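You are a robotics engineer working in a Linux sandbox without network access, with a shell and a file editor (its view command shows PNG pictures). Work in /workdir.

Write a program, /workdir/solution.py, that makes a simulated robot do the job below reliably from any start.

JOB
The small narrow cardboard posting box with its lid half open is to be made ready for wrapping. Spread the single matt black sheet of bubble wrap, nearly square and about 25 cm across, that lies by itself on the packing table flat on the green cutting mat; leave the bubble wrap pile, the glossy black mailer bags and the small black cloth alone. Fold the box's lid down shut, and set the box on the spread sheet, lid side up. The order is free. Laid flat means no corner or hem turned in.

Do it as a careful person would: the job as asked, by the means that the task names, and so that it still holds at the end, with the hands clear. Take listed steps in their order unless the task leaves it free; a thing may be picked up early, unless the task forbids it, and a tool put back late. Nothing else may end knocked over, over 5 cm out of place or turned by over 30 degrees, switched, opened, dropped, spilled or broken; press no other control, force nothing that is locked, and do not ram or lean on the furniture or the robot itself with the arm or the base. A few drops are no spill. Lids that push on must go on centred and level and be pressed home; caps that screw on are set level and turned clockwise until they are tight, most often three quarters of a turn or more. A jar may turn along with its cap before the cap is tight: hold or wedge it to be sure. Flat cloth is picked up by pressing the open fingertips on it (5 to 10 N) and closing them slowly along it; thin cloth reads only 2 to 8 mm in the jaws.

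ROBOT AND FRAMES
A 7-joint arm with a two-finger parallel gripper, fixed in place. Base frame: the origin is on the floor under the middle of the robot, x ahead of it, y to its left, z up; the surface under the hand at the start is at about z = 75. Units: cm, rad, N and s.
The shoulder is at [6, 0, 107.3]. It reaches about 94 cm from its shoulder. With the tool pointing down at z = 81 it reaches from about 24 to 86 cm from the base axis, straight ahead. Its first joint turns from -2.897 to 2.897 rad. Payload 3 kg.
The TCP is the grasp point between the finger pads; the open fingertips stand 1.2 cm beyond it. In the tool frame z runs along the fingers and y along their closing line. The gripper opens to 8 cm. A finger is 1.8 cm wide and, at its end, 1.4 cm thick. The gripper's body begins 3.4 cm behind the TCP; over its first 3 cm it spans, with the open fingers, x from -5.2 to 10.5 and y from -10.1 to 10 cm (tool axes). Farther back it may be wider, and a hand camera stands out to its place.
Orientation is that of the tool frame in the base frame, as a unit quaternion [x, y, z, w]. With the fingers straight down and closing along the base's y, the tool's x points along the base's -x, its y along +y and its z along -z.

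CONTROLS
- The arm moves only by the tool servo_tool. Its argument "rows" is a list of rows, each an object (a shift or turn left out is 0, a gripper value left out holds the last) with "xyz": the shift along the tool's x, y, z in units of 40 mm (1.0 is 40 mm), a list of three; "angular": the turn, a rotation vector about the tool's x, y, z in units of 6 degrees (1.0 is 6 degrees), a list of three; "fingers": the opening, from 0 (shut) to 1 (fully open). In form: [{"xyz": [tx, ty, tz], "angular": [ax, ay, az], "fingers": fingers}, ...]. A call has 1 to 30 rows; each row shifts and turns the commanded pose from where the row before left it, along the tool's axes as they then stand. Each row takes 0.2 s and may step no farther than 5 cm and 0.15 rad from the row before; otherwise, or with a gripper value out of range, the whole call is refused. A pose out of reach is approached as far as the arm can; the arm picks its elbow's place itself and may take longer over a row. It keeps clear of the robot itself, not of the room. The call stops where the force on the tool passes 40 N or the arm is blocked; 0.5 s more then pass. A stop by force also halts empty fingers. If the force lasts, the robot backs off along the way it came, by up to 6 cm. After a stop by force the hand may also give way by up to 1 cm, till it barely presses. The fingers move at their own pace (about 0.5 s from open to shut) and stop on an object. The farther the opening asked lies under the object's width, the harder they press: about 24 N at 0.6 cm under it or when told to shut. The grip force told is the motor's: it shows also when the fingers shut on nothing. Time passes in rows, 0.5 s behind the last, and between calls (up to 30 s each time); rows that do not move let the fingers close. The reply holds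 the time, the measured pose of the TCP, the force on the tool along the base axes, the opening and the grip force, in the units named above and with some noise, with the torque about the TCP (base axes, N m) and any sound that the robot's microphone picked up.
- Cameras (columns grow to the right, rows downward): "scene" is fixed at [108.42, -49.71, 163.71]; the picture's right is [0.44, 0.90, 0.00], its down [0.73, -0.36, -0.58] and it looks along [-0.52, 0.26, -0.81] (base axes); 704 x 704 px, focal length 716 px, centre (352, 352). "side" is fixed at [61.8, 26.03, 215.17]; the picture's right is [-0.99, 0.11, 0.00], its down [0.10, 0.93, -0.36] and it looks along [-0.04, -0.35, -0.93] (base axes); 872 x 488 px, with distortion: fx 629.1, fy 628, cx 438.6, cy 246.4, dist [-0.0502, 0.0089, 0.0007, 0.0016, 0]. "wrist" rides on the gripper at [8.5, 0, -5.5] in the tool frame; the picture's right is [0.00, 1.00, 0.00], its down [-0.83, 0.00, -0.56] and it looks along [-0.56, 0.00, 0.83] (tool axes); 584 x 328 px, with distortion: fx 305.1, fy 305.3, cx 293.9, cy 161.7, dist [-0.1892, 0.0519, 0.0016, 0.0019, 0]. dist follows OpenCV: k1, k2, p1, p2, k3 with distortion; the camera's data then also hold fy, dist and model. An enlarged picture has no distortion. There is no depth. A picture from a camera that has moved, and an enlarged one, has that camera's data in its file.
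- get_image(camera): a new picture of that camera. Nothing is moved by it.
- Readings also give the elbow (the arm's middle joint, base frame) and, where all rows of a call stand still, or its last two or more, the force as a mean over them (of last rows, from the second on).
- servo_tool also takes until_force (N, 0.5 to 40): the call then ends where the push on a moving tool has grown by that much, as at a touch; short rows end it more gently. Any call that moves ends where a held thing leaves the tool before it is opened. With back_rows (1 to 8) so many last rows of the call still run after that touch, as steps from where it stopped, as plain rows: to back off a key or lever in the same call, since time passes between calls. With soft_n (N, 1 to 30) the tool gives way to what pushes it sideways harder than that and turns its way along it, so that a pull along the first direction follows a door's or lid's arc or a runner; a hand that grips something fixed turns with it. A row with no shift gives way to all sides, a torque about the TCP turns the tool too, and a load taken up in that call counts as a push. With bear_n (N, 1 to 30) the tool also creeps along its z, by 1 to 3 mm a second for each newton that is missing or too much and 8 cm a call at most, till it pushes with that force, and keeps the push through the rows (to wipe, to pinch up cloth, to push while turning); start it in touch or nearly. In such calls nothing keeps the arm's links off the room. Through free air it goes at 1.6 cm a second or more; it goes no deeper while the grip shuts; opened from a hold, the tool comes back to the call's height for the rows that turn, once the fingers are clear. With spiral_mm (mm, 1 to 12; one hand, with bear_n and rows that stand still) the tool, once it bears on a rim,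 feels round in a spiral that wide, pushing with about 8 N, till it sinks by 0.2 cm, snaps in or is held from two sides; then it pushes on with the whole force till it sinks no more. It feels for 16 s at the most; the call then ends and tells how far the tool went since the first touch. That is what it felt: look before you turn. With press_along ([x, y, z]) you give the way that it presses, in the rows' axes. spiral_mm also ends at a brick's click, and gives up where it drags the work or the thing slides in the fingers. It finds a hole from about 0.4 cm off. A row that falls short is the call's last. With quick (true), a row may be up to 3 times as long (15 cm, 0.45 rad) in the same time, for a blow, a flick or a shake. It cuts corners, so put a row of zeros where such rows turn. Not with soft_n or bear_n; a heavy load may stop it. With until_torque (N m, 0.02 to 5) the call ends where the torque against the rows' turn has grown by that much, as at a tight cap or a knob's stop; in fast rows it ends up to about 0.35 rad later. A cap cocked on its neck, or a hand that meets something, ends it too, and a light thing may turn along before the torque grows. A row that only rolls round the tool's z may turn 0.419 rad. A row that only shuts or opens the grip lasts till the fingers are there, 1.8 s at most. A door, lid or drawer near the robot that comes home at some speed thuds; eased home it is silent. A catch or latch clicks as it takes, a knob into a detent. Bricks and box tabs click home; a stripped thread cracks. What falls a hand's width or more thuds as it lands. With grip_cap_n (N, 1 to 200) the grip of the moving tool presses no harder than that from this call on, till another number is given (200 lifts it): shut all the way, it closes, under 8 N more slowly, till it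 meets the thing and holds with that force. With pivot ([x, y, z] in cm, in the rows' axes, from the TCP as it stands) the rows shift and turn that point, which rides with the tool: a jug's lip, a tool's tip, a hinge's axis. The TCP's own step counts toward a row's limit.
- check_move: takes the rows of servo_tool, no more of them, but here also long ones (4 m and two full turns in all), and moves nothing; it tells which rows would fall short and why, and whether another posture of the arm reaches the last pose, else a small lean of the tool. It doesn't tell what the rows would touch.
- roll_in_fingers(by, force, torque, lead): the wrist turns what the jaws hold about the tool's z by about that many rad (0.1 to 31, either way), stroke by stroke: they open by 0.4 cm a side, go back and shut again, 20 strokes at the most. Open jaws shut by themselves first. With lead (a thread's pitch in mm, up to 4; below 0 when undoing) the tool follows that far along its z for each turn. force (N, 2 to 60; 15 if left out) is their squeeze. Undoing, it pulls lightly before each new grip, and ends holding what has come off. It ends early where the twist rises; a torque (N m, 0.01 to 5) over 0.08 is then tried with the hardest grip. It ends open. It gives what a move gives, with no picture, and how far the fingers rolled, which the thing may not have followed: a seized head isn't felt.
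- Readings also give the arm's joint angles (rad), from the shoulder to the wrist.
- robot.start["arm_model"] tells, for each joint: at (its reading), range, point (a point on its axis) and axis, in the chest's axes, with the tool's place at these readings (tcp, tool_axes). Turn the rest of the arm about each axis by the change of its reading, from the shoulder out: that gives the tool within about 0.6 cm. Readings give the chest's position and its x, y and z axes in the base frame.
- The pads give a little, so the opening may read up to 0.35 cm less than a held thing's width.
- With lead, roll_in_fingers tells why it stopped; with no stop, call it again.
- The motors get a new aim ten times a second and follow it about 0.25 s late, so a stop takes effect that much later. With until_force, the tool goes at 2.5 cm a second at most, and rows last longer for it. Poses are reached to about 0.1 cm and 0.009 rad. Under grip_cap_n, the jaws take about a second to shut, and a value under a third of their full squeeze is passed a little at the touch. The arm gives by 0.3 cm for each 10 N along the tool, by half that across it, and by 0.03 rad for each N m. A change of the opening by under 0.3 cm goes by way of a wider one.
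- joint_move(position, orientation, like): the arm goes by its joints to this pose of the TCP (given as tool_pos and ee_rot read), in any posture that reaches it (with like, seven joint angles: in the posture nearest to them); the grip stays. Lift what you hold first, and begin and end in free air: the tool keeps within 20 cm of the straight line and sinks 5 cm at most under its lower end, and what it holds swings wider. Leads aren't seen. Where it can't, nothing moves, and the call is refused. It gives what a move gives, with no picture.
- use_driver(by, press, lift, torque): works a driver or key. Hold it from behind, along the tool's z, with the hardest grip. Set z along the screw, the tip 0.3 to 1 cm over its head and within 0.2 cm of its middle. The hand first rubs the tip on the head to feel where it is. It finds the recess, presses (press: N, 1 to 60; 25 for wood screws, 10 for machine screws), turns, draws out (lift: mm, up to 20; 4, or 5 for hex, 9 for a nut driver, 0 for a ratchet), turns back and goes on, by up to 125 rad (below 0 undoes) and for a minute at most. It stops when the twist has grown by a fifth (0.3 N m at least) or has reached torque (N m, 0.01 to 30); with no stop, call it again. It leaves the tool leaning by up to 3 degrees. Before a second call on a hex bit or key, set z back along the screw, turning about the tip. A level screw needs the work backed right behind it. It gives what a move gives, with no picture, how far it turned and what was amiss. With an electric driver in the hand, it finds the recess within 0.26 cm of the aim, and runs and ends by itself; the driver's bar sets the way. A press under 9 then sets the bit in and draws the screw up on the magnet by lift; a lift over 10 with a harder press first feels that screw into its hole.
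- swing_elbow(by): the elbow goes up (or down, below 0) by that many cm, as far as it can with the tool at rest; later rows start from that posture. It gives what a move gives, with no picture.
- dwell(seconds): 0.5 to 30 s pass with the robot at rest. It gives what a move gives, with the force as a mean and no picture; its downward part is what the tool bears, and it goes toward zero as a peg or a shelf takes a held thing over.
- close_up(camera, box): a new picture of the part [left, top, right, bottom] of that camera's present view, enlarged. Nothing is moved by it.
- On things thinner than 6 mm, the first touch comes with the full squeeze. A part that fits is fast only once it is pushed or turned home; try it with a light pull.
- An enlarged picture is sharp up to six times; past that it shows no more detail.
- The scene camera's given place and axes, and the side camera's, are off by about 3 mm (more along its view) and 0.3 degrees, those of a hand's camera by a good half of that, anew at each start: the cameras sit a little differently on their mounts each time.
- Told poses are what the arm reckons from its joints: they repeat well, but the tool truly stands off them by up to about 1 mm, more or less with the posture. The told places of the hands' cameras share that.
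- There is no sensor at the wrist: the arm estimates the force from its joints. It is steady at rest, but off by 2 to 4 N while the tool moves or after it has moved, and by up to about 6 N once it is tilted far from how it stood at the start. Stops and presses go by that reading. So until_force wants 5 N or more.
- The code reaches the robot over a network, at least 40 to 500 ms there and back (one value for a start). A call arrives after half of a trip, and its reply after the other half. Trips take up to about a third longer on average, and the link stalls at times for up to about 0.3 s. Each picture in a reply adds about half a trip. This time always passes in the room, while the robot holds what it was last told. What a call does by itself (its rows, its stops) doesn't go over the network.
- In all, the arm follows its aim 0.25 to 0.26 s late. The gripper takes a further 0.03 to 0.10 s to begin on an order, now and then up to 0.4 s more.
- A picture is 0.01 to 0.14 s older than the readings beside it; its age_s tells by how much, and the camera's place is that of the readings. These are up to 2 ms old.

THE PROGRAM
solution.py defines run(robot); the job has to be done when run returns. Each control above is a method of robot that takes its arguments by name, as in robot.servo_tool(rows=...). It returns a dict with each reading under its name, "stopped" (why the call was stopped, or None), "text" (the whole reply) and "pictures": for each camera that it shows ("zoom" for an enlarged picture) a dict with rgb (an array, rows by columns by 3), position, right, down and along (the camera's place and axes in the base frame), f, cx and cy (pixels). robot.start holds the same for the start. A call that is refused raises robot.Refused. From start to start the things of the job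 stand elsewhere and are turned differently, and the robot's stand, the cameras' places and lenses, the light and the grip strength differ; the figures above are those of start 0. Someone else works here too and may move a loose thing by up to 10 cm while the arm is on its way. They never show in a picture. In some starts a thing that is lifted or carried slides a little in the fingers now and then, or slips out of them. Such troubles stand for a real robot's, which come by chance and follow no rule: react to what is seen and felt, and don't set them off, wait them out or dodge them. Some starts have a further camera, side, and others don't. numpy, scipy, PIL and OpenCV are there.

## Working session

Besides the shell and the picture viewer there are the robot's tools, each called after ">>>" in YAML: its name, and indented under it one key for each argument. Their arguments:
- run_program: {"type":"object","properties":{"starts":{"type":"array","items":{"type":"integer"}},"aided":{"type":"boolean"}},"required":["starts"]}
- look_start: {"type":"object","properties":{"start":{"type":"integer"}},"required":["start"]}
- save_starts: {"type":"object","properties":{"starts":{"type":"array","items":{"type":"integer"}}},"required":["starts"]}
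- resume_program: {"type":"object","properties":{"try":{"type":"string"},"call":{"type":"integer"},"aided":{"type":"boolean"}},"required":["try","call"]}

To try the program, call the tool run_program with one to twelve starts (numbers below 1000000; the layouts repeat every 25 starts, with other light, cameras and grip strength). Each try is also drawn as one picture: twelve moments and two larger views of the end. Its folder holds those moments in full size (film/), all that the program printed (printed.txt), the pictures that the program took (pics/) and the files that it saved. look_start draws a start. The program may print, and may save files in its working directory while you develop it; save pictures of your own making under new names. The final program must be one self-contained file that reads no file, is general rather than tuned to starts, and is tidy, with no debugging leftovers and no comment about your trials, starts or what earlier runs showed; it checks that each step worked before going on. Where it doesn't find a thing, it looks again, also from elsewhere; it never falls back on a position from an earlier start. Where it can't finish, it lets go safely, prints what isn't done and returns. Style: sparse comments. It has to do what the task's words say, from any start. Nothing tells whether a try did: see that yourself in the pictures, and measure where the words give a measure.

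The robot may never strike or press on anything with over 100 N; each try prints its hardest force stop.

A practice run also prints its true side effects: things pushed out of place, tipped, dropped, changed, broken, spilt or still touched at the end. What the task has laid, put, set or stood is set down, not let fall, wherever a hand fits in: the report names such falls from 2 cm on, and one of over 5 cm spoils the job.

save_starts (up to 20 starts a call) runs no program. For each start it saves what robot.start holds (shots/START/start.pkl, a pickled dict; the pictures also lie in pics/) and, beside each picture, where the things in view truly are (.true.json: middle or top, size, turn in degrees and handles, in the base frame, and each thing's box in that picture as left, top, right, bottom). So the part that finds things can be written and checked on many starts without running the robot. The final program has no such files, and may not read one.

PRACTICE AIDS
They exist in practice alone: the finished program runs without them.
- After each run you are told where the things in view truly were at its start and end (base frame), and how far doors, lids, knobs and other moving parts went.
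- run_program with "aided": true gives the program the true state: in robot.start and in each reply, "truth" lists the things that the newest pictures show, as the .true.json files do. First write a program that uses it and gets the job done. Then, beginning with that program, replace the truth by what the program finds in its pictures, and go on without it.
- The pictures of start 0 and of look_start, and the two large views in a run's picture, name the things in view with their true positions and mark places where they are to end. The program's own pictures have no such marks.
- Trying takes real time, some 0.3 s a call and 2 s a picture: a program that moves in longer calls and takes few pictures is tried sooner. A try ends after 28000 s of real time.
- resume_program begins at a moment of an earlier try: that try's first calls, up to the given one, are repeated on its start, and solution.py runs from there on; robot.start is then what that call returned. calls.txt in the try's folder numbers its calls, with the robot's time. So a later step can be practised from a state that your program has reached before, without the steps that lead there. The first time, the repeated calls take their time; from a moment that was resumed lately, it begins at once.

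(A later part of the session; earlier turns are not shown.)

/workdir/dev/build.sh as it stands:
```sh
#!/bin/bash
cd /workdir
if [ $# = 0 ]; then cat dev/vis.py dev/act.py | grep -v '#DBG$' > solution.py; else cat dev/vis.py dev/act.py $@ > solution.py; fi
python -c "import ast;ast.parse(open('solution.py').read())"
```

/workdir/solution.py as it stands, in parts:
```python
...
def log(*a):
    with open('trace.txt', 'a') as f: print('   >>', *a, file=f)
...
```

>>> run_program:
  starts: [73,171]
  aided: true

```text
start 73: the program ran to its end; ended at 211 s after 128 calls; force stops 0; side effects: none; picture: runs/039_start73/film.png
truly, at the start (base frame, cm): bubble wrap sheet middle [41.0, 16.0, 75.2], its own corners [[53.7, 27.0, 75.2], [28.7, 27.5, 75.2], [28.3, 5.0, 75.2], [53.3, 4.5, 75.2]], 100% lying open; cutting mat top [77.0, -17.0, 75.2], turned -180.0 degrees; posting box lid middle [68.3, 8.0, 80.7], turned to 45.6 degrees (shut 90.0, open 0.0); posting box middle [68.0, 7.1, 75.1], turned -111.0 degrees; black mailer bag middle [29.7, -16.0, 77.0], its own corners [[39.4, -1.8, 77.0], [25.2, 0.6, 77.1], [19.8, -30.9, 77.0], [34.1, -33.4, 77.1]], 100% lying open; black mailer bag middle [29.7, -15.6, 76.7], its own corners [[38.8, -1.0, 76.7], [24.4, 0.7, 76.7], [20.6, -31.0, 76.7], [35.0, -32.8, 76.8]], 100% lying open; black mailer pile middle [35.5, -16.0, 75.8], turned 173.0 degrees; bubble wrap pile middle [26.2, -45.7, 75.1], turned 180.0 degrees; clear plastic bag middle [48.2, -20.0, 76.1], its own corners [[47.5, -8.9, 76.1], [39.5, -13.2, 76.5], [49.1, -31.7, 76.1], [57.2, -27.5, 76.2]], 100% lying open; clear plastic bag middle [48.5, -16.3, 75.8], its own corners [[50.9, -5.3, 75.9], [42.0, -7.3, 76.2], [46.2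, -27.7, 75.3], [55.2, -25.9, 75.9]], 100% lying open; clear plastic bag middle [48.7, -16.5, 75.5], its own corners [[49.2, -5.4, 75.4], [40.8, -8.8, 76.4], [48.2, -28.2, 75.3], [56.8, -25.0, 75.9]], 100% lying open; clear plastic bag middle [51.3, -16.1, 75.3], its own corners [[54.8, -5.5, 75.5], [45.7, -6.4, 75.1], [47.8, -27.3, 75.1], [57.0, -26.4, 75.5]], 100% lying open; brown rectangular glasses middle [55.8, -31.8, 76.8], turned -180.0 degrees; left temple arm middle [55.4, -32.3, 75.7], turned to 85.0 degrees (shut 85.0, open 0.0); pink square glasses middle [55.8, -36.5, 76.8], turned -180.0 degrees; right temple arm middle [56.4, -32.3, 76.3], turned to 87.7 degrees (shut 88.0, open 0.0)
truly, at the end (base frame, cm): bubble wrap sheet middle [75.9, -16.4, 75.4], its own corners [[88.3, -5.1, 75.4], [63.3, -5.3, 75.4], [63.4, -27.8, 75.4], [88.4, -27.6, 75.4]], 100% lying open; cutting mat top [77.0, -17.0, 75.2], turned 180.0 degrees; posting box lid middle [75.8, -16.7, 79.3], turned to 90.0 degrees (shut 90.0, open 0.0); posting box middle [75.7, -16.7, 75.7], turned -180.0 degrees; tuck flap middle [73.3, -16.8, 78.0], turned to 104.9 degrees (shut 0.0, open 105.0); box front wall middle [72.7, -16.8, 77.4], turned to 90.0 degrees (shut 0.0, open 90.0); box back wall middle [78.6, -16.7, 77.6], turned to 90.0 degrees (shut 0.0, open 90.0); lid ear middle [75.9, -8.8, 77.7], turned to 90.0 degrees (shut 0.0, open 90.0); box near end wall middle [75.6, -8.3, 77.2], turned to 90.0 degrees (shut 0.0, open 90.0); box far end wall middle [75.7, -25.1, 77.2], turned to 90.0 degrees (shut 0.0, open 90.0); cutting mat middle [73.5, -20.9, 75.1], turned 180.0 degrees; grey rectangular glasses middle [73.1, -31.8, 76.8], turned -180.0 degrees; right stock box flap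 middle [64.1, -41.7, 84.1], turned to -3.0 degrees (shut 90.0, open 0.0); right temple arm middle [73.7, -32.3, 76.3], turned to 87.7 degrees (shut 88.0, open 0.0); left temple arm middle [72.7, -32.3, 75.7], turned to 85.0 degrees (shut 85.0, open 0.0); narrow black sunglasses middle [73.1, -36.0, 76.8], turned -180.0 degrees
truly, parts that move: posting box lid turns from 90 (shut) to 0 (open) degrees: 45.6 at the start, 45.6 to 90 on the way, 90 at the end; left temple arm turns from 85 (shut) to 0 (open) degrees: 85 at the start, 85 to 85 on the way, 85 at the end; right temple arm turns from 88 (shut) to 0 (open) degrees: 87.7 at the start, 87.7 to 87.7 on the way, 87.7 at the end; lid ear turns from 0 (shut) to 90 (open) degrees: 90 at the start, 90 to 90 on the way, 90 at the end; corner tab turns from 0 (shut) to 90 (open) degrees: 90 at the start, 90 to 90 on the way, 90 at the end; box near end wall turns from 0 (shut) to 90 (open) degrees: 90 at the start, 90 to 90 on the way, 90 at the end; corner tab turns from 0 (shut) to 90 (open) degrees: 90 at the start, 90 to 90 on the way, 90 at the end; tuck flap turns from 0 (shut) to 105 (open) degrees: 90 at the start, 90 to 105 on the way, 104.9 at the end

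start 171: the program ran to its end; ended at 249 s after 136 calls; force stops 0; side effects: none; picture: runs/039_start171/film.png
truly, at the start (base frame, cm): bubble wrap sheet middle [41.0, 6.0, 75.2], its own corners [[53.7, 17.0, 75.2], [28.7, 17.5, 75.2], [28.3, -5.0, 75.2], [53.3, -5.5, 75.2]], 100% lying open; cutting mat top [77.0, -27.0, 75.2], turned -180.0 degrees; posting box lid middle [67.8, -6.0, 80.7], turned to 45.6 degrees (shut 90.0, open 0.0); posting box middle [66.9, -5.9, 75.1], turned 175.0 degrees; tuck flap middle [64.9, -5.8, 81.7], turned to 90.0 degrees (shut 0.0, open 105.0); lid ear middle [67.4, 2.0, 79.4], turned to 90.0 degrees (shut 0.0, open 90.0); box near end wall middle [67.6, 2.4, 76.6], turned to 90.0 degrees (shut 0.0, open 90.0); box front wall middle [63.9, -5.7, 76.8], turned to 90.0 degrees (shut 0.0, open 90.0)
truly, at the end (base frame, cm): bubble wrap sheet middle [75.9, -26.8, 75.4], its own corners [[88.1, -15.1, 75.4], [63.1, -15.9, 75.4], [63.8, -38.4, 75.4], [88.7, -37.6, 75.4]], 100% lying open; cutting mat top [77.0, -27.0, 75.2], turned 180.0 degrees; posting box lid middle [75.9, -27.0, 79.3], turned to 90.0 degrees (shut 90.0, open 0.0); posting box middle [75.9, -27.0, 75.7], turned -179.0 degrees; tuck flap middle [73.5, -27.1, 78.0], turned to 104.7 degrees (shut 0.0, open 105.0); box front wall middle [72.9, -27.1, 77.4], turned to 90.0 degrees (shut 0.0, open 90.0); box back wall middle [78.8, -26.9, 77.6], turned to 90.0 degrees (shut 0.0, open 90.0); box far end wall middle [76.0, -35.4, 77.2], turned to 90.0 degrees (shut 0.0, open 90.0); cutting mat middle [73.5, -30.9, 75.1], turned 180.0 degrees; grey rectangular glasses middle [73.1, -41.8, 76.8], turned -180.0 degrees; right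 stock box flap middle [64.1, -51.7, 84.1], turned to -3.0 degrees (shut 90.0, open 0.0); right temple arm middle [73.7, -42.3, 76.3], turned to 87.7 degrees (shut 88.0, open 0.0); left temple arm middle [72.7, -42.3, 75.7], turned to 85.0 degrees (shut 85.0, open 0.0); narrow black sunglasses middle [73.1, -46.0, 76.8], turned -180.0 degrees; brown rectangular glasses middle [55.8, -41.8, 76.8], turned -180.0 degrees; third stock box flap middle [80.4, -52.1, 83.6], turned to 2.0 degrees (shut 90.0, open 0.0)
truly, parts that move: posting box lid turns from 90 (shut) to 0 (open) degrees: 45.6 at the start, 45.6 to 90 on the way, 90 at the end; tuck flap turns from 0 (shut) to 105 (open) degrees: 90 at the start, 90 to 105 on the way, 104.7 at the end; lid ear turns from 0 (shut) to 90 (open) degrees: 90 at the start, 90 to 90 on the way, 90 at the end; box near end wall turns from 0 (shut) to 90 (open) degrees: 90 at the start, 90 to 90 on the way, 90 at the end; box front wall turns from 0 (shut) to 90 (open) degrees: 90 at the start, 0 to 90 on the way, 90 at the end; box back wall turns from 0 (shut) to 90 (open) degrees: 90 at the start, 72.7 to 90 on the way, 90 at the end; corner tab turns from 0 (shut) to 90 (open) degrees: 90 at the start, 90 to 90 on the way, 90 at the end; box far end wall turns from 0 (shut) to 90 (open) degrees: 90 at the start, 90 to 90 on the way, 90 at the end
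```

```bash
cd /workdir && for s in 73 171; do grep -h ">> sag\|FAULT\|set down" runs/039_start$s/trace.txt | sed 's/ *>> //' | tr '\n' ';'; echo; done
```

```text
sag 0.66;FAULT re-grip 2 cm higher;sag 2.58;set down [67.79  6.54 79.12] 6.06;sag 0.5;sag 0.57;sag 0.49;sag 0.51;sag 0.5;sag 0.53;sag 0.46;sag 0.52;set down [ 75.7  -16.72  77.52] 6.1;
sag 0.44;FAULT re-grip 2 cm higher;sag 2.35;set down [65.88 -5.99 78.96] 6.06;sag 0.41;sag 2.6;set down [65.82 -6.04 79.31] 6.06;sag 0.36;sag 0.34;sag 0.35;sag 0.3;sag 0.37;sag 0.35;sag 0.41;sag 0.32;set down [ 75.93 -27.17  77.39] 6.09;
```

```bash
cd /workdir && dev/build.sh && cp solution.py dev/final_b.py && awk 'length>120' solution.py; grep -c "DBG\| log(" solution.py; md5sum solution.py
```

```text
0
63367649eaf2a1636b7fe6e4209612b5  solution.py
```

>>> run_program:
  starts: [200,201,202,203,204,205,206,207,208,209,210,211]

```text
start 200: the program ran to its end; ended at 164 s after 103 calls; force stops 0; side effects: none; picture: runs/040_start200/film.png
truly, at the start (base frame, cm): bubble wrap sheet middle [41.0, 11.0, 75.2], its own corners [[53.7, 22.0, 75.2], [28.7, 22.5, 75.2], [28.3, 0.0, 75.2], [53.3, -0.5, 75.2]], 100% lying open; cutting mat top [77.0, -22.0, 75.2], turned -180.0 degrees; posting box lid middle [69.5, 5.2, 80.7], turned to 45.6 degrees (shut 90.0, open 0.0); posting box middle [69.5, 4.3, 75.1], turned -88.0 degrees; bubble wrap pile middle [26.2, -50.7, 75.1], turned 180.0 degrees; black mailer bag middle [29.7, -21.0, 77.0], its own corners [[39.4, -6.8, 77.0], [25.2, -4.4, 77.1], [19.8, -35.9, 77.0], [34.1, -38.4, 77.1]], 100% lying open; black mailer bag middle [29.7, -20.6, 76.7], its own corners [[38.8, -6.0, 76.7], [24.4, -4.3, 76.7], [20.6, -36.0, 76.7], [35.0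, -37.8, 76.8]], 100% lying open; black mailer pile middle [35.5, -21.0, 75.8], turned 173.0 degrees; clear plastic bag middle [48.2, -25.0, 76.1], its own corners [[47.5, -13.9, 76.1], [39.5, -18.2, 76.5], [49.1, -36.7, 76.1], [57.2, -32.5, 76.2]], 100% lying open; brown rectangular glasses middle [55.8, -36.8, 76.8], turned -180.0 degrees; pink square glasses middle [55.8, -41.5, 76.8], turned -180.0 degrees; smoky oval glasses middle [55.7, -46.4, 76.7], turned -180.0 degrees; clear plastic bag middle [48.5, -21.3, 75.8], its own corners [[50.9, -10.3, 75.9], [42.0, -12.3, 76.2], [46.2, -32.7, 75.3], [55.2, -30.9, 75.9]], 100% lying open; left temple arm middle [55.4, -37.3, 75.7], turned to 85.0 degrees (shut 85.0, open 0.0); right temple arm middle [56.4, -37.3, 76.3], turned to 87.7 degrees (shut 88.0, open 0.0); clear plastic bag middle [48.7, -21.5, 75.5], its own corners [[49.2, -10.4, 75.4], [40.8, -13.8, 76.4], [48.2, -33.2, 75.3], [56.8, -30.0, 75.9]], 100% lying open
truly, at the end (base frame, cm): bubble wrap sheet middle [76.3, -22.4, 75.4], its own corners [[88.7, -11.0, 75.4], [63.7, -11.3, 75.4], [63.9, -33.8, 75.4], [88.9, -33.5, 75.4]], 100% lying open; cutting mat top [77.0, -22.0, 75.2], turned 180.0 degrees; posting box lid middle [76.7, -22.5, 79.3], turned to 90.0 degrees (shut 90.0, open 0.0); posting box middle [76.6, -22.5, 75.7], turned 180.0 degrees; tuck flap middle [74.2, -22.4, 78.1], turned to 104.9 degrees (shut 0.0, open 105.0); box front wall middle [73.6, -22.4, 77.4], turned to 90.0 degrees (shut 0.0, open 90.0); box back wall middle [79.5, -22.5, 77.5], turned to 90.0 degrees (shut 0.0, open 90.0); box far end wall middle [76.6, -30.9, 77.2], turned to 90.0 degrees (shut 0.0, open 90.0); box near end wall middle [76.6, -14.1, 77.2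], turned to 90.0 degrees (shut 0.0, open 90.0); cutting mat middle [73.5, -25.9, 75.1], turned 180.0 degrees; grey rectangular glasses middle [73.1, -36.8, 76.8], turned -180.0 degrees; right stock box flap middle [64.1, -46.7, 84.1], turned to -3.0 degrees (shut 90.0, open 0.0); right temple arm middle [73.7, -37.3, 76.3], turned to 87.7 degrees (shut 88.0, open 0.0); left temple arm middle [72.7, -37.3, 75.7], turned to 85.0 degrees (shut 85.0, open 0.0); narrow black sunglasses middle [73.1, -41.0, 76.8], turned -180.0 degrees; third stock box flap middle [80.4, -47.1, 83.6], turned to 2.0 degrees (shut 90.0, open 0.0)
truly, parts that move: posting box lid turns from 90 (shut) to 0 (open) degrees: 45.6 at the start, 45.6 to 90 on the way, 90 at the end; left temple arm turns from 85 (shut) to 0 (open) degrees: 85 at the start, 85 to 85 on the way, 85 at the end; right temple arm turns from 88 (shut) to 0 (open) degrees: 87.7 at the start, 87.7 to 87.7 on the way, 87.7 at the end; lid ear turns from 0 (shut) to 90 (open) degrees: 90 at the start, 90 to 90 on the way, 90 at the end; corner tab turns from 0 (shut) to 90 (open) degrees: 90 at the start, 90 to 90 on the way, 90 at the end; box near end wall turns from 0 (shut) to 90 (open) degrees: 90 at the start, 90 to 90 on the way, 90 at the end; corner tab turns from 0 (shut) to 90 (open) degrees: 90 at the start, 90 to 90 on the way, 90 at the end; tuck flap turns from 0 (shut) to 105 (open) degrees: 90 at the start, 90 to 105 on the way, 104.9 at the end

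start 201: the program ran to its end; ended at 204 s after 109 calls; force stops 0; side effects: none; picture: runs/040_start201/film.png
truly, at the start (base frame, cm): bubble wrap sheet middle [41.0, 11.0, 75.2], its own corners [[53.7, 22.0, 75.2], [28.7, 22.5, 75.2], [28.3, 0.0, 75.2], [53.3, -0.5, 75.2]], 100% lying open; cutting mat top [77.0, -22.0, 75.2], turned -180.0 degrees; posting box lid middle [68.6, -1.2, 80.7], turned to 45.6 degrees (shut 90.0, open 0.0); posting box middle [68.7, -2.1, 75.1], turned -83.0 degrees; bubble wrap pile middle [26.2, -50.7, 75.1], turned 180.0 degrees; black mailer bag middle [29.7, -21.0, 77.0], its own corners [[39.4, -6.8, 77.0], [25.2, -4.4, 77.1], [19.8, -35.9, 77.0], [34.1, -38.4, 77.1]], 100% lying open; black mailer bag middle [29.7, -20.6, 76.7], its own corners [[38.8, -6.0, 76.7], [24.4, -4.3, 76.7], [20.6, -36.0, 76.7], [35.0, -37.8, 76.8]], 100% lying open; black mailer pile middle [35.5, -21.0, 75.8], turned 173.0 degrees; clear plastic bag middle [48.2, -25.0, 76.1], its own corners [[47.5, -13.9, 76.1], [39.5, -18.2, 76.5], [49.1, -36.7, 76.1], [57.2, -32.5, 76.2]], 100% lying open; brown rectangular glasses middle [55.8, -36.8, 76.8], turned -180.0 degrees; pink square glasses middle [55.8, -41.5, 76.8], turned -180.0 degrees; clear plastic bag middle [48.5, -21.3, 75.8], its own corners [[50.9, -10.3, 75.9], [42.0, -12.3, 76.2], [46.2, -32.7, 75.3], [55.2, -30.9, 75.9]], 100% lying open; clear plastic bag middle [48.7, -21.5, 75.5], its own corners [[49.2, -10.4, 75.4], [40.8, -13.8, 76.4], [48.2, -33.2, 75.3], [56.8, -30.0, 75.9]], 100% lying open; left temple arm middle [55.4, -37.3, 75.7], turned to 85.0 degrees (shut 85.0, open 0.0); right temple arm middle [56.4, -37.3, 76.3], turned to 87.7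 degrees (shut 88.0, open 0.0); smoky oval glasses middle [55.7, -46.4, 76.7], turned -180.0 degrees
truly, at the end (base frame, cm): bubble wrap sheet middle [76.0, -21.6, 75.4], its own corners [[88.4, -10.2, 75.4], [63.4, -10.6, 75.4], [63.7, -33.1, 75.4], [88.7, -32.7, 75.4]], 100% lying open; cutting mat top [77.0, -22.0, 75.2], turned 180.0 degrees; posting box lid middle [76.5, -21.6, 79.3], turned to 90.0 degrees (shut 90.0, open 0.0); posting box middle [76.3, -21.6, 75.7], turned -180.0 degrees; tuck flap middle [74.0, -21.7, 78.1], turned to 104.8 degrees (shut 0.0, open 105.0); box front wall middle [73.4, -21.7, 77.5], turned to 90.0 degrees (shut 0.0, open 90.0); box back wall middle [79.3, -21.6, 77.5], turned to 90.0 degrees (shut 0.0, open 90.0); corner tab middle [74.9, -13.5, 77.5], turned to 90.0 degrees (shut 0.0, open 90.0); lid ear middle [76.6, -13.7, 77.6], turned to 90.0 degrees (shut 0.0, open 90.0); box near end wall middle [76.3, -13.2, 77.2], turned to 90.0 degrees (shut 0.0, open 90.0); corner tab middle [77.7, -13.5, 77.5], turned to 90.0 degrees (shut 0.0, open 90.0); cutting mat middle [73.5, -25.9, 75.1], turned 180.0 degrees; grey rectangular glasses middle [73.1, -36.8, 76.8], turned -180.0 degrees; right stock box flap middle [64.1, -46.7, 84.1], turned to -3.0 degrees (shut 90.0, open 0.0); right temple arm middle [73.7, -37.3, 76.3], turned to 87.7 degrees (shut 88.0, open 0.0); left temple arm middle [72.7, -37.3, 75.7], turned to 85.0 degrees (shut 85.0, open 0.0)
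truly, parts that move: posting box lid turns from 90 (shut) to 0 (open) degrees: 45.6 at the start, 45.6 to 90 on the way, 90 at the end; left temple arm turns from 85 (shut) to 0 (open) degrees: 85 at the start, 85 to 85 on the way, 85 at the end; right temple arm turns from 88 (shut) to 0 (open) degrees: 87.7 at the start, 87.7 to 87.7 on the way, 87.7 at the end; lid ear turns from 0 (shut) to 90 (open) degrees: 90 at the start, 90 to 90 on the way, 90 at the end; corner tab turns from 0 (shut) to 90 (open) degrees: 90 at the start, 90 to 90 on the way, 90 at the end; box near end wall turns from 0 (shut) to 90 (open) degrees: 90 at the start, 90 to 90 on the way, 90 at the end; corner tab turns from 0 (shut) to 90 (open) degrees: 90 at the start, 90 to 90 on the way, 90 at the end; tuck flap turns from 0 (shut) to 105 (open) degrees: 90 at the start, 90 to 105 on the way, 104.8 at the end

start 202: the program ran to its end; ended at 183 s after 109 calls; force stops 0; side effects: none; picture: runs/040_start202/film.png
truly, at the start (base frame, cm): bubble wrap sheet middle [41.0, 16.0, 75.2], its own corners [[53.7, 27.0, 75.2], [28.7, 27.5, 75.2], [28.3, 5.0, 75.2], [53.3, 4.5, 75.2]], 100% lying open; cutting mat top [77.0, -17.0, 75.2], turned 180.0 degrees; posting box lid middle [70.1, 3.0, 80.7], turned to 45.6 degrees (shut 90.0, open 0.0); posting box middle [70.3, 2.1, 75.1], turned -76.0 degrees; lid ear middle [62.7, 0.1, 79.4], turned to 90.0 degrees (shut 0.0, open 90.0); corner tab middle [62.1, 1.5, 76.9], turned to 90.0 degrees (shut 0.0, open 90.0); box near end wall middle [62.2, 0.1, 76.6], turned to 90.0 degrees (shut 0.0, open 90.0); corner tab middle [62.7, -1.2, 76.9], turned to 90.0 degrees (shut 0.0, open 90.0); tuck flap middle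 [70.8, 0.1, 81.7], turned to 90.0 degrees (shut 0.0, open 105.0); box back wall middle [69.6, 5.0, 76.9], turned to 90.0 degrees (shut 0.0, open 90.0); box front wall middle [71.1, -0.8, 76.8], turned to 90.0 degrees (shut 0.0, open 90.0); clear plastic bag middle [48.5, -16.3, 75.8], its own corners [[50.9, -5.4, 75.9], [42.0, -7.3, 76.2], [46.2, -27.8, 75.3], [55.2, -25.9, 75.9]], 100% lying open; clear plastic bag middle [51.3, -16.1, 75.3], its own corners [[54.8, -5.5, 75.5], [45.7, -6.4, 75.1], [47.8, -27.3, 75.1], [57.0, -26.4, 75.5]], 100% lying open; clear plastic bag middle [48.7, -16.6, 75.5], its own corners [[49.2, -5.4, 75.4], [40.8, -8.8, 76.4], [48.2, -28.2, 75.3], [56.7, -25.0, 75.9]], 100% lying open; clear plastic bag middle [48.2, -20.1, 76.1], its own corners [[47.5, -9.0, 76.1], [39.5, -13.2, 76.5], [49.1, -31.7, 76.1], [57.2, -27.5, 76.2]], 100% lying open; lid ear middle [78.1, 3.9, 79.4], turned to 90.0 degrees (shut 0.0, open 90.0)
truly, at the end (base frame, cm): bubble wrap sheet middle [75.8, -17.2, 75.4], its own corners [[88.2, -5.8, 75.4], [63.2, -6.0, 75.4], [63.4, -28.5, 75.4], [88.4, -28.3, 75.4]], 100% lying open; cutting mat top [77.0, -17.0, 75.2], turned 180.0 degrees; posting box lid middle [76.0, -17.4, 79.3], turned to 90.0 degrees (shut 90.0, open 0.0); posting box middle [75.9, -17.3, 75.7], turned -180.0 degrees; tuck flap middle [73.5, -17.4, 78.0], turned to 105.0 degrees (shut 0.0, open 105.0); box front wall middle [72.9, -17.4, 77.4], turned to 90.0 degrees (shut 0.0, open 90.0); box back wall middle [78.8, -17.3, 77.5], turned to 90.0 degrees (shut 0.0, open 90.0); corner tab middle [74.5, -9.2, 77.5], turned to 90.0 degrees (shut 0.0, open 90.0); lid ear middle [76.1, -9.4, 77.7], turned to 90.0 degrees (shut 0.0, open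 90.0); box near end wall middle [75.8, -9.0, 77.2], turned to 90.0 degrees (shut 0.0, open 90.0); box far end wall middle [75.9, -25.8, 77.2], turned to 90.0 degrees (shut 0.0, open 90.0); cutting mat middle [73.5, -20.9, 75.1], turned 180.0 degrees; grey rectangular glasses middle [73.1, -31.8, 76.8], turned -180.0 degrees; right stock box flap middle [64.0, -41.7, 84.1], turned to -3.0 degrees (shut 90.0, open 0.0); right temple arm middle [73.7, -32.3, 76.3], turned to 87.7 degrees (shut 88.0, open 0.0); left temple arm middle [72.7, -32.3, 75.7], turned to 85.0 degrees (shut 85.0, open 0.0)
truly, parts that move: posting box lid turns from 90 (shut) to 0 (open) degrees: 45.6 at the start, 45.6 to 90 on the way, 90 at the end; lid ear turns from 0 (shut) to 90 (open) degrees: 90 at the start, 90 to 90 on the way, 90 at the end; corner tab turns from 0 (shut) to 90 (open) degrees: 90 at the start, 90 to 90 on the way, 90 at the end; box near end wall turns from 0 (shut) to 90 (open) degrees: 90 at the start, 90 to 90 on the way, 90 at the end; corner tab turns from 0 (shut) to 90 (open) degrees: 90 at the start, 90 to 90 on the way, 90 at the end; tuck flap turns from 0 (shut) to 105 (open) degrees: 90 at the start, 90 to 105 on the way, 105 at the end; box back wall turns from 0 (shut) to 90 (open) degrees: 90 at the start, 75.4 to 90 on the way, 90 at the end; box front wall turns from 0 (shut) to 90 (open) degrees: 90 at the start, 90 to 90 on the way, 90 at the end

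start 203: the program ran to its end; ended at 186 s after 103 calls; force stops 0; side effects: none; picture: runs/040_start203/film.png
truly, at the start (base frame, cm): bubble wrap sheet middle [41.0, 11.0, 75.2], its own corners [[53.7, 22.0, 75.2], [28.7, 22.5, 75.2], [28.3, 0.0, 75.2], [53.3, -0.5, 75.2]], 100% lying open; cutting mat top [77.0, -22.0, 75.2], turned -180.0 degrees; posting box lid middle [64.7, 0.5, 80.7], turned to 45.6 degrees (shut 90.0, open 0.0); posting box middle [65.1, -0.4, 75.1], turned -67.0 degrees; clear plastic bag middle [48.2, -25.0, 76.1], its own corners [[47.5, -13.9, 76.1], [39.5, -18.2, 76.5], [49.1, -36.7, 76.1], [57.2, -32.5, 76.2]], 100% lying open; black mailer bag middle [29.7, -21.0, 77.0], its own corners [[39.4, -6.8, 77.0], [25.2, -4.4, 77.1], [19.8, -35.9, 77.0], [34.1, -38.4, 77.1]], 100% lying open; black mailer pile middle [35.5, -21.0, 75.8], turned 173.0 degrees; clear plastic bag middle [48.5, -21.3, 75.8], its own corners [[50.9, -10.3, 75.9], [42.0, -12.3, 76.2], [46.2, -32.7, 75.3], [55.2, -30.9, 75.9]], 100% lying open; black mailer bag middle [29.7, -20.6, 76.7], its own corners [[38.8, -6.0, 76.7], [24.4, -4.3, 76.7], [20.6, -36.0, 76.7], [35.0, -37.8, 76.8]], 100% lying open; clear plastic bag middle [48.7, -21.5, 75.5], its own corners [[49.2, -10.4, 75.4], [40.8, -13.8, 76.4], [48.2, -33.2, 75.3], [56.8, -30.0, 75.9]], 100% lying open; clear plastic bag middle [51.3, -21.1, 75.3], its own corners [[54.8, -10.5, 75.5], [45.7, -11.4, 75.1], [47.8, -32.3, 75.1], [57.0, -31.4, 75.5]], 100% lying open; brown rectangular glasses middle [55.8, -36.8, 76.8], turned -180.0 degrees; left temple arm middle [55.4, -37.3, 75.7], turned to 85.0 degrees (shut 85.0, open 0.0); right temple arm middle [56.4, -37.3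, 76.3], turned to 87.7 degrees (shut 88.0, open 0.0); pink square glasses middle [55.8, -41.5, 76.8], turned -180.0 degrees; left temple arm middle [55.4, -42.3, 75.6], turned to 85.0 degrees (shut 85.0, open 0.0)
truly, at the end (base frame, cm): bubble wrap sheet middle [75.8, -22.0, 75.4], its own corners [[87.9, -10.3, 75.4], [62.9, -11.2, 75.4], [63.7, -33.7, 75.4], [88.7, -32.8, 75.4]], 100% lying open; cutting mat top [77.0, -22.0, 75.2], turned 180.0 degrees; posting box lid middle [75.6, -22.3, 79.3], turned to 90.0 degrees (shut 90.0, open 0.0); posting box middle [75.5, -22.3, 75.7], turned -179.0 degrees; tuck flap middle [73.1, -22.4, 78.0], turned to 104.9 degrees (shut 0.0, open 105.0); box front wall middle [72.5, -22.4, 77.4], turned to 90.0 degrees (shut 0.0, open 90.0); box back wall middle [78.4, -22.2, 77.6], turned to 90.0 degrees (shut 0.0, open 90.0); box far end wall middle [75.7, -30.7, 77.2], turned to 90.0 degrees (shut 0.0, open 90.0); cutting mat middle [73.5, -25.9, 75.1], turned 180.0 degrees; grey rectangular glasses middle [73.1, -36.8, 76.8], turned -180.0 degrees; right stock box flap middle [64.1, -46.7, 84.1], turned to -3.0 degrees (shut 90.0, open 0.0); right temple arm middle [73.7, -37.3, 76.3], turned to 87.7 degrees (shut 88.0, open 0.0); left temple arm middle [72.7, -37.3, 75.7], turned to 85.0 degrees (shut 85.0, open 0.0); narrow black sunglasses middle [73.1, -41.0, 76.8], turned -180.0 degrees; brown rectangular glasses middle [55.8, -36.8, 76.8], turned -180.0 degrees; third stock box flap middle [80.4, -47.1, 83.6], turned to 2.0 degrees (shut 90.0, open 0.0)
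truly, parts that move: posting box lid turns from 90 (shut) to 0 (open) degrees: 45.6 at the start, 45.6 to 90 on the way, 90 at the end; left temple arm turns from 85 (shut) to 0 (open) degrees: 85 at the start, 85 to 85 on the way, 85 at the end; right temple arm turns from 88 (shut) to 0 (open) degrees: 87.7 at the start, 87.7 to 87.7 on the way, 87.7 at the end; left temple arm turns from 85 (shut) to 0 (open) degrees: 85 at the start, 85 to 85 on the way, 85 at the end; lid ear turns from 0 (shut) to 90 (open) degrees: 90 at the start, 90 to 90 on the way, 90 at the end; corner tab turns from 0 (shut) to 90 (open) degrees: 90 at the start, 90 to 90 on the way, 90 at the end; box near end wall turns from 0 (shut) to 90 (open) degrees: 90 at the start, 90 to 90 on the way, 90 at the end; tuck flap turns from 0 (shut) to 105 (open) degrees: 90 at the start, 90 to 105 on the way, 104.9 at the end

start 204: the program ran to its end; ended at 193 s after 109 calls; force stops 0; side effects: none; picture: runs/040_start204/film.png
truly, at the start (base frame, cm): bubble wrap sheet middle [41.0, 16.0, 75.2], its own corners [[53.7, 27.0, 75.2], [28.7, 27.5, 75.2], [28.3, 5.0, 75.2], [53.3, 4.5, 75.2]], 100% lying open; cutting mat top [77.0, -17.0, 75.2], turned 180.0 degrees; posting box lid middle [76.6, 8.1, 80.7], turned to 45.6 degrees (shut 90.0, open 0.0); posting box middle [76.2, 7.3, 75.1], turned -119.0 degrees; clear plastic bag middle [48.2, -20.1, 76.1], its own corners [[47.5, -9.0, 76.1], [39.5, -13.2, 76.5], [49.1, -31.7, 76.1], [57.2, -27.5, 76.2]], 100% lying open; brown rectangular glasses middle [55.8, -31.8, 76.8], turned -180.0 degrees; black mailer pile middle [35.5, -16.0, 75.8], turned 173.0 degrees; black mailer bag middle [29.7, -16.0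, 77.0], its own corners [[39.4, -1.9, 77.0], [25.2, 0.6, 77.1], [19.8, -30.9, 77.0], [34.0, -33.4, 77.1]], 100% lying open; clear plastic bag middle [48.5, -16.3, 75.8], its own corners [[50.9, -5.4, 75.9], [42.0, -7.3, 76.2], [46.2, -27.8, 75.3], [55.2, -25.9, 75.9]], 100% lying open; black mailer bag middle [29.7, -15.6, 76.7], its own corners [[38.8, -1.0, 76.7], [24.4, 0.7, 76.7], [20.6, -31.0, 76.7], [34.9, -32.8, 76.8]], 100% lying open; clear plastic bag middle [48.7, -16.6, 75.5], its own corners [[49.2, -5.4, 75.4], [40.8, -8.8, 76.4], [48.2, -28.2, 75.3], [56.7, -25.0, 75.9]], 100% lying open; pink square glasses middle [55.8, -36.6, 76.8], turned -180.0 degrees; left temple arm middle [55.4, -32.3, 75.7], turned to 85.0 degrees (shut 85.0, open 0.0); right temple arm middle [56.4, -32.3, 76.3], turned to 87.7 degrees (shut 88.0, open 0.0); clear plastic bag middle [51.3, -16.1, 75.3], its own corners [[54.8, -5.5, 75.5], [45.7, -6.4, 75.1], [47.8, -27.3, 75.1], [57.0, -26.4, 75.5]], 100% lying open; left temple arm middle [55.4, -37.4, 75.6], turned to 85.0 degrees (shut 85.0, open 0.0)
truly, at the end (base frame, cm): bubble wrap sheet middle [76.1, -17.1, 75.4], its own corners [[88.4, -5.7, 75.4], [63.4, -6.0, 75.4], [63.7, -28.5, 75.4], [88.7, -28.2, 75.4]], 100% lying open; cutting mat top [77.0, -17.0, 75.2], turned 180.0 degrees; posting box lid middle [76.3, -17.5, 79.3], turned to 90.0 degrees (shut 90.0, open 0.0); posting box middle [76.2, -17.5, 75.7], turned -179.0 degrees; tuck flap middle [73.8, -17.5, 78.0], turned to 104.9 degrees (shut 0.0, open 105.0); box front wall middle [73.2, -17.5, 77.4], turned to 90.0 degrees (shut 0.0, open 90.0); box back wall middle [79.1, -17.4, 77.5], turned to 90.0 degrees (shut 0.0, open 90.0); box near end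 wall middle [76.1, -9.1, 77.2], turned to 90.0 degrees (shut 0.0, open 90.0); box far end wall middle [76.2, -25.9, 77.2], turned to 90.0 degrees (shut 0.0, open 90.0); cutting mat middle [73.5, -20.9, 75.1], turned 180.0 degrees; grey rectangular glasses middle [73.1, -31.8, 76.8], turned -180.0 degrees; right stock box flap middle [64.0, -41.7, 84.1], turned to -3.0 degrees (shut 90.0, open 0.0); right temple arm middle [73.7, -32.3, 76.3], turned to 87.7 degrees (shut 88.0, open 0.0); left temple arm middle [72.7, -32.3, 75.7], turned to 85.0 degrees (shut 85.0, open 0.0); narrow black sunglasses middle [73.1, -36.0, 76.8], turned -180.0 degrees; third stock box flap middle [80.3, -42.1, 83.6], turned to 2.0 degrees (shut 90.0, open 0.0)
truly, parts that move: posting box lid turns from 90 (shut) to 0 (open) degrees: 45.6 at the start, 45.6 to 90 on the way, 90 at the end; left temple arm turns from 85 (shut) to 0 (open) degrees: 85 at the start, 85 to 85 on the way, 85 at the end; right temple arm turns from 88 (shut) to 0 (open) degrees: 87.7 at the start, 87.7 to 87.7 on the way, 87.7 at the end; left temple arm turns from 85 (shut) to 0 (open) degrees: 85 at the start, 85 to 85 on the way, 85 at the end; tuck flap turns from 0 (shut) to 105 (open) degrees: 90 at the start, 90 to 105 on the way, 104.9 at the end; lid ear turns from 0 (shut) to 90 (open) degrees: 90 at the start, 90 to 90 on the way, 90 at the end; box front wall turns from 0 (shut) to 90 (open) degrees: 90 at the start, 90 to 90 on the way, 90 at the end; lid ear turns from 0 (shut) to 90 (open) degrees: 90 at the start, 90 to 90 on the way, 90 at the end

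start 205: the program ran to its end; ended at 191 s after 101 calls; force stops 0; side effects: none; picture: runs/040_start205/film.png
truly, at the start (base frame, cm): bubble wrap sheet middle [41.0, 11.0, 75.2], its own corners [[53.7, 22.0, 75.2], [28.7, 22.5, 75.2], [28.3, 0.0, 75.2], [53.3, -0.5, 75.2]], 100% lying open; cutting mat top [77.0, -22.0, 75.2], turned -180.0 degrees; posting box lid middle [76.0, 2.2, 80.7], turned to 45.6 degrees (shut 90.0, open 0.0); posting box middle [76.2, 1.3, 75.1], turned -78.0 degrees; lid ear middle [68.4, -0.5, 79.4], turned to 90.0 degrees (shut 0.0, open 90.0); box near end wall middle [68.0, -0.5, 76.6], turned to 90.0 degrees (shut 0.0, open 90.0); corner tab middle [68.5, -1.8, 76.9], turned to 90.0 degrees (shut 0.0, open 90.0)
truly, at the end (base frame, cm): bubble wrap sheet middle [76.6, -21.8, 75.4], its own corners [[88.8, -10.2, 75.4], [63.8, -10.9, 75.4], [64.4, -33.4, 75.4], [89.3, -32.7, 75.4]], 100% lying open; cutting mat top [77.0, -22.0, 75.2], turned 180.0 degrees; posting box lid middle [77.0, -21.9, 79.3], turned to 90.0 degrees (shut 90.0, open 0.0); posting box middle [76.8, -21.9, 75.7], turned -179.0 degrees; tuck flap middle [74.5, -21.9, 78.1], turned to 105.0 degrees (shut 0.0, open 105.0); box front wall middle [73.9, -21.9, 77.4], turned to 90.0 degrees (shut 0.0, open 90.0); box back wall middle [79.8, -21.8, 77.5], turned to 90.0 degrees (shut 0.0, open 90.0); box near end wall middle [76.7, -13.5, 77.2], turned to 90.0 degrees (shut 0.0, open 90.0); cutting mat middle [73.5, -25.9, 75.1], turned 180.0 degrees; grey rectangular glasses middle [73.1, -36.8, 76.8], turned -180.0 degrees; right temple arm middle [73.7, -37.3, 76.3], turned to 87.7 degrees (shut 88.0, open 0.0); right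 stock box flap middle [64.1, -46.7, 84.1], turned to -3.0 degrees (shut 90.0, open 0.0); left temple arm middle [72.7, -37.3, 75.7], turned to 85.0 degrees (shut 85.0, open 0.0); narrow black sunglasses middle [73.1, -41.0, 76.8], turned -180.0 degrees; third stock box flap middle [80.4, -47.1, 83.6], turned to 2.0 degrees (shut 90.0, open 0.0); brown rectangular glasses middle [55.8, -36.8, 76.8], turned -180.0 degrees
truly, parts that move: posting box lid turns from 90 (shut) to 0 (open) degrees: 45.6 at the start, 45.6 to 90 on the way, 90 at the end; lid ear turns from 0 (shut) to 90 (open) degrees: 90 at the start, 90 to 90 on the way, 90 at the end; box near end wall turns from 0 (shut) to 90 (open) degrees: 90 at the start, 90 to 90 on the way, 90 at the end; corner tab turns from 0 (shut) to 90 (open) degrees: 90 at the start, 90 to 90 on the way, 90 at the end; tuck flap turns from 0 (shut) to 105 (open) degrees: 90 at the start, 90 to 105 on the way, 105 at the end; lid ear turns from 0 (shut) to 90 (open) degrees: 90 at the start, 90 to 90 on the way, 90 at the end; corner tab turns from 0 (shut) to 90 (open) degrees: 90 at the start, 90 to 90 on the way, 90 at the end; corner tab turns from 0 (shut) to 90 (open) degrees: 90 at the start, 90 to 90 on the way, 90 at the end

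start 206: the program ran to its end; ended at 208 s after 127 calls; force stops 0; side effects: none; picture: runs/040_start206/film.png
truly, at the start (base frame, cm): bubble wrap sheet middle [41.0, 11.0, 75.2], its own corners [[53.7, 22.0, 75.2], [28.7, 22.5, 75.2], [28.3, 0.0, 75.2], [53.3, -0.5, 75.2]], 100% lying open; cutting mat top [77.0, -22.0, 75.2], turned -180.0 degrees; posting box lid middle [61.1, -1.4, 80.7], turned to 45.6 degrees (shut 90.0, open 0.0); posting box middle [60.3, -1.0, 75.1], turned 154.0 degrees; tuck flap middle [58.5, -0.1, 81.7], turned to 90.0 degrees (shut 0.0, open 105.0); lid ear middle [63.6, 6.2, 79.4], turned to 90.0 degrees (shut 0.0, open 90.0); corner tab middle [62.6, 7.0, 76.9], turned to 90.0 degrees (shut 0.0, open 90.0); box near end wall middle [63.9, 6.6, 76.6], turned to 90.0 degrees (shut 0.0, open 90.0); box front wall middle [57.6, 0.3, 76.8], turned to 90.0 degrees (shut 0.0, open 90.0); box back wall middle [63.0, -2.2, 76.9], turned to 90.0 degrees (shut 0.0, open 90.0); lid ear middle [56.8, -8.1, 79.4], turned to 90.0 degrees (shut 0.0, open 90.0); corner tab middle [55.5, -7.7, 76.9], turned to 90.0 degrees (shut 0.0, open 90.0)
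truly, at the end (base frame, cm): bubble wrap sheet middle [75.8, -21.7, 75.4], its own corners [[88.2, -10.3, 75.4], [63.2, -10.6, 75.4], [63.5, -33.1, 75.4], [88.5, -32.8, 75.4]], 100% lying open; cutting mat top [77.0, -22.0, 75.2], turned 180.0 degrees; posting box lid middle [75.9, -21.7, 79.3], turned to 90.0 degrees (shut 90.0, open 0.0); posting box middle [75.9, -21.7, 75.7], turned 1.0 degrees; box back wall middle [73.0, -21.8, 77.6], turned to 90.0 degrees (shut 0.0, open 90.0); tuck flap middle [78.3, -21.7, 78.0], turned to 104.9 degrees (shut 0.0, open 105.0); box front wall middle [78.9, -21.7, 77.4], turned to 90.0 degrees (shut 0.0, open 90.0); box near end wall middle [76.1, -30.1, 77.2], turned to 90.0 degrees (shut 0.0, open 90.0); cutting mat middle [73.5, -25.9, 75.1], turned 180.0 degrees; grey rectangular glasses middle [73.1, -36.8, 76.8], turned -180.0 degrees; right stock box flap middle [64.1, -46.7, 84.1], turned to -3.0 degrees (shut 90.0, open 0.0); right temple arm middle [73.7, -37.3, 76.3], turned to 87.7 degrees (shut 88.0, open 0.0); left temple arm middle [72.7, -37.3, 75.7], turned to 85.0 degrees (shut 85.0, open 0.0); narrow black sunglasses middle [73.1, -41.0, 76.8], turned -180.0 degrees; brown rectangular glasses middle [55.8, -36.8, 76.8], turned -180.0 degrees; third stock box flap middle [80.4, -47.1, 83.6], turned to 2.0 degrees (shut 90.0, open 0.0)
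truly, parts that move: posting box lid turns from 90 (shut) to 0 (open) degrees: 45.6 at the start, 45.6 to 90 on the way, 90 at the end; tuck flap turns from 0 (shut) to 105 (open) degrees: 90 at the start, 90 to 105 on the way, 104.9 at the end; lid ear turns from 0 (shut) to 90 (open) degrees: 90 at the start, 90 to 90 on the way, 90 at the end; corner tab turns from 0 (shut) to 90 (open) degrees: 90 at the start, 90 to 90 on the way, 90 at the end; box near end wall turns from 0 (shut) to 90 (open) degrees: 90 at the start, 90 to 90 on the way, 90 at the end; box front wall turns from 0 (shut) to 90 (open) degrees: 90 at the start, 0 to 90 on the way, 90 at the end; box back wall turns from 0 (shut) to 90 (open) degrees: 90 at the start, 74.7 to 90 on the way, 90 at the end; lid ear turns from 0 (shut) to 90 (open) degrees: 90 at the start, 90 to 90 on the way, 90 at the end

start 207: the program ran to its end; ended at 206 s after 125 calls; force stops 0; side effects: none; picture: runs/040_start207/film.png
truly, at the start (base frame, cm): bubble wrap sheet middle [41.0, 11.0, 75.2], its own corners [[53.7, 22.0, 75.2], [28.7, 22.5, 75.2], [28.3, 0.0, 75.2], [53.3, -0.5, 75.2]], 100% lying open; cutting mat top [77.0, -22.0, 75.2], turned 180.0 degrees; posting box lid middle [62.8, 1.3, 80.7], turned to 45.6 degrees (shut 90.0, open 0.0); posting box middle [63.2, 0.4, 75.1], turned -66.0 degrees; lid ear middle [56.0, -2.9, 79.4], turned to 90.0 degrees (shut 0.0, open 90.0); tuck flap middle [64.0, -1.4, 81.7], turned to 90.0 degrees (shut 0.0, open 105.0); corner tab middle [56.3, -4.2, 76.9], turned to 90.0 degrees (shut 0.0, open 90.0); box near end wall middle [55.5, -3.0, 76.6], turned to 90.0 degrees (shut 0.0, open 90.0); corner tab middle [55.2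, -1.6, 76.9], turned to 90.0 degrees (shut 0.0, open 90.0); clear plastic bag middle [48.5, -21.3, 75.8], its own corners [[50.9, -10.4, 75.9], [42.0, -12.3, 76.2], [46.2, -32.8, 75.3], [55.2, -30.9, 75.9]], 100% lying open; clear plastic bag middle [51.3, -21.1, 75.3], its own corners [[54.8, -10.5, 75.5], [45.7, -11.4, 75.1], [47.8, -32.3, 75.1], [57.0, -31.4, 75.5]], 100% lying open; clear plastic bag middle [48.7, -21.6, 75.5], its own corners [[49.2, -10.4, 75.4], [40.8, -13.8, 76.4], [48.2, -33.2, 75.3], [56.7, -30.0, 75.9]], 100% lying open; box front wall middle [64.4, -2.3, 76.8], turned to 90.0 degrees (shut 0.0, open 90.0); box back wall middle [62.0, 3.1, 76.9], turned to 90.0 degrees (shut 0.0, open 90.0); clear plastic bag middle [48.2, -25.1, 76.1], its own corners [[47.5, -14.0, 76.1], [39.5, -18.2, 76.5], [49.1, -36.7, 76.1], [57.2, -32.5, 76.2]], 100% lying open; lid ear middle [70.5, 3.5, 79.4], turned to 90.0 degrees (shut 0.0, open 90.0)
truly, at the end (base frame, cm): bubble wrap sheet middle [75.8, -22.0, 75.4], its own corners [[88.3, -10.7, 75.4], [63.3, -10.8, 75.4], [63.4, -33.3, 75.4], [88.4, -33.2, 75.4]], 100% lying open; cutting mat top [77.0, -22.0, 75.2], turned 180.0 degrees; posting box lid middle [76.1, -22.1, 79.3], turned to 90.0 degrees (shut 90.0, open 0.0); tuck flap middle [73.6, -22.1, 78.1], turned to 104.8 degrees (shut 0.0, open 105.0); box front wall middle [73.0, -22.1, 77.4], turned to 90.0 degrees (shut 0.0, open 90.0); box back wall middle [78.9, -22.1, 77.5], turned to 90.0 degrees (shut 0.0, open 90.0); cutting mat middle [73.5, -25.9, 75.1], turned 180.0 degrees; grey rectangular glasses middle [73.1, -36.8, 76.8], turned -180.0 degrees; right stock box flap middle [64.0, -46.7, 84.1], turned to -3.0 degrees (shut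 90.0, open 0.0); right temple arm middle [73.7, -37.3, 76.3], turned to 87.7 degrees (shut 88.0, open 0.0); left temple arm middle [72.7, -37.3, 75.7], turned to 85.0 degrees (shut 85.0, open 0.0); narrow black sunglasses middle [73.1, -41.0, 76.8], turned -180.0 degrees; brown rectangular glasses middle [55.8, -36.8, 76.8], turned -180.0 degrees; third stock box flap middle [80.3, -47.1, 83.6], turned to 2.0 degrees (shut 90.0, open 0.0); right temple arm middle [73.7, -41.5, 76.3], turned to 87.7 degrees (shut 88.0, open 0.0); clear plastic bag middle [51.3, -21.1, 75.3], its own corners [[54.8, -10.5, 75.5], [45.7, -11.4, 75.1], [47.8, -32.3, 75.1], [57.0, -31.4, 75.5]], 100% lying open
truly, parts that move: posting box lid turns from 90 (shut) to 0 (open) degrees: 45.6 at the start, 45.6 to 90 on the way, 90 at the end; lid ear turns from 0 (shut) to 90 (open) degrees: 90 at the start, 90 to 90 on the way, 90 at the end; tuck flap turns from 0 (shut) to 105 (open) degrees: 90 at the start, 90 to 105 on the way, 104.8 at the end; corner tab turns from 0 (shut) to 90 (open) degrees: 90 at the start, 90 to 90 on the way, 90 at the end; box near end wall turns from 0 (shut) to 90 (open) degrees: 90 at the start, 90 to 90 on the way, 90 at the end; corner tab turns from 0 (shut) to 90 (open) degrees: 90 at the start, 90 to 90 on the way, 90 at the end; box front wall turns from 0 (shut) to 90 (open) degrees: 90 at the start, 90 to 90 on the way, 90 at the end; box back wall turns from 0 (shut) to 90 (open) degrees: 90 at the start, 79.7 to 90 on the way, 90 at the end

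start 208: the program ran to its end; ended at 173 s after 111 calls; force stops 0; side effects: none; picture: runs/040_start208/film.png
truly, at the start (base frame, cm): bubble wrap sheet middle [41.0, 11.0, 75.2], its own corners [[53.7, 22.0, 75.2], [28.7, 22.5, 75.2], [28.3, 0.0, 75.2], [53.3, -0.5, 75.2]], 100% lying open; cutting mat top [77.0, -22.0, 75.2], turned 180.0 degrees; posting box lid middle [69.7, 3.8, 80.7], turned to 45.6 degrees (shut 90.0, open 0.0); posting box middle [69.6, 2.9, 75.1], turned -97.0 degrees; lid ear middle [61.7, 3.7, 79.4], turned to 90.0 degrees (shut 0.0, open 90.0); corner tab middle [61.6, 5.2, 76.9], turned to 90.0 degrees (shut 0.0, open 90.0); box near end wall middle [61.2, 3.8, 76.6], turned to 90.0 degrees (shut 0.0, open 90.0); corner tab middle [61.3, 2.4, 76.9], turned to 90.0 degrees (shut 0.0, open 90.0); tuck flap middle [69.3, 0.9, 81.7], turned to 90.0 degrees (shut 0.0, open 105.0); box back wall middle [69.9, 5.8, 76.9], turned to 90.0 degrees (shut 0.0, open 90.0)
truly, at the end (base frame, cm): bubble wrap sheet middle [75.7, -22.1, 75.4], its own corners [[88.1, -10.7, 75.4], [63.1, -10.9, 75.4], [63.5, -33.2, 75.4], [88.3, -33.2, 75.4]], 100% lying open; cutting mat top [77.0, -22.0, 75.2], turned 180.0 degrees; posting box lid middle [75.7, -22.3, 79.3], turned to 90.0 degrees (shut 90.0, open 0.0); posting box middle [75.6, -22.3, 75.7], turned -179.0 degrees; tuck flap middle [73.2, -22.4, 78.0], turned to 104.9 degrees (shut 0.0, open 105.0); box front wall middle [72.6, -22.4, 77.4], turned to 90.0 degrees (shut 0.0, open 90.0); box back wall middle [78.5, -22.3, 77.6], turned to 90.0 degrees (shut 0.0, open 90.0); box far end wall middle [75.7, -30.7, 77.2], turned to 90.0 degrees (shut 0.0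, open 90.0); cutting mat middle [73.5, -25.9, 75.1], turned 180.0 degrees; grey rectangular glasses middle [73.1, -36.8, 76.8], turned -180.0 degrees; right stock box flap middle [64.0, -46.7, 84.1], turned to -3.0 degrees (shut 90.0, open 0.0); right temple arm middle [73.7, -37.3, 76.3], turned to 87.7 degrees (shut 88.0, open 0.0); left temple arm middle [72.7, -37.3, 75.7], turned to 85.0 degrees (shut 85.0, open 0.0); narrow black sunglasses middle [73.1, -41.0, 76.8], turned -180.0 degrees; brown rectangular glasses middle [55.8, -36.8, 76.8], turned -180.0 degrees; third stock box flap middle [80.3, -47.1, 83.6], turned to 2.0 degrees (shut 90.0, open 0.0)
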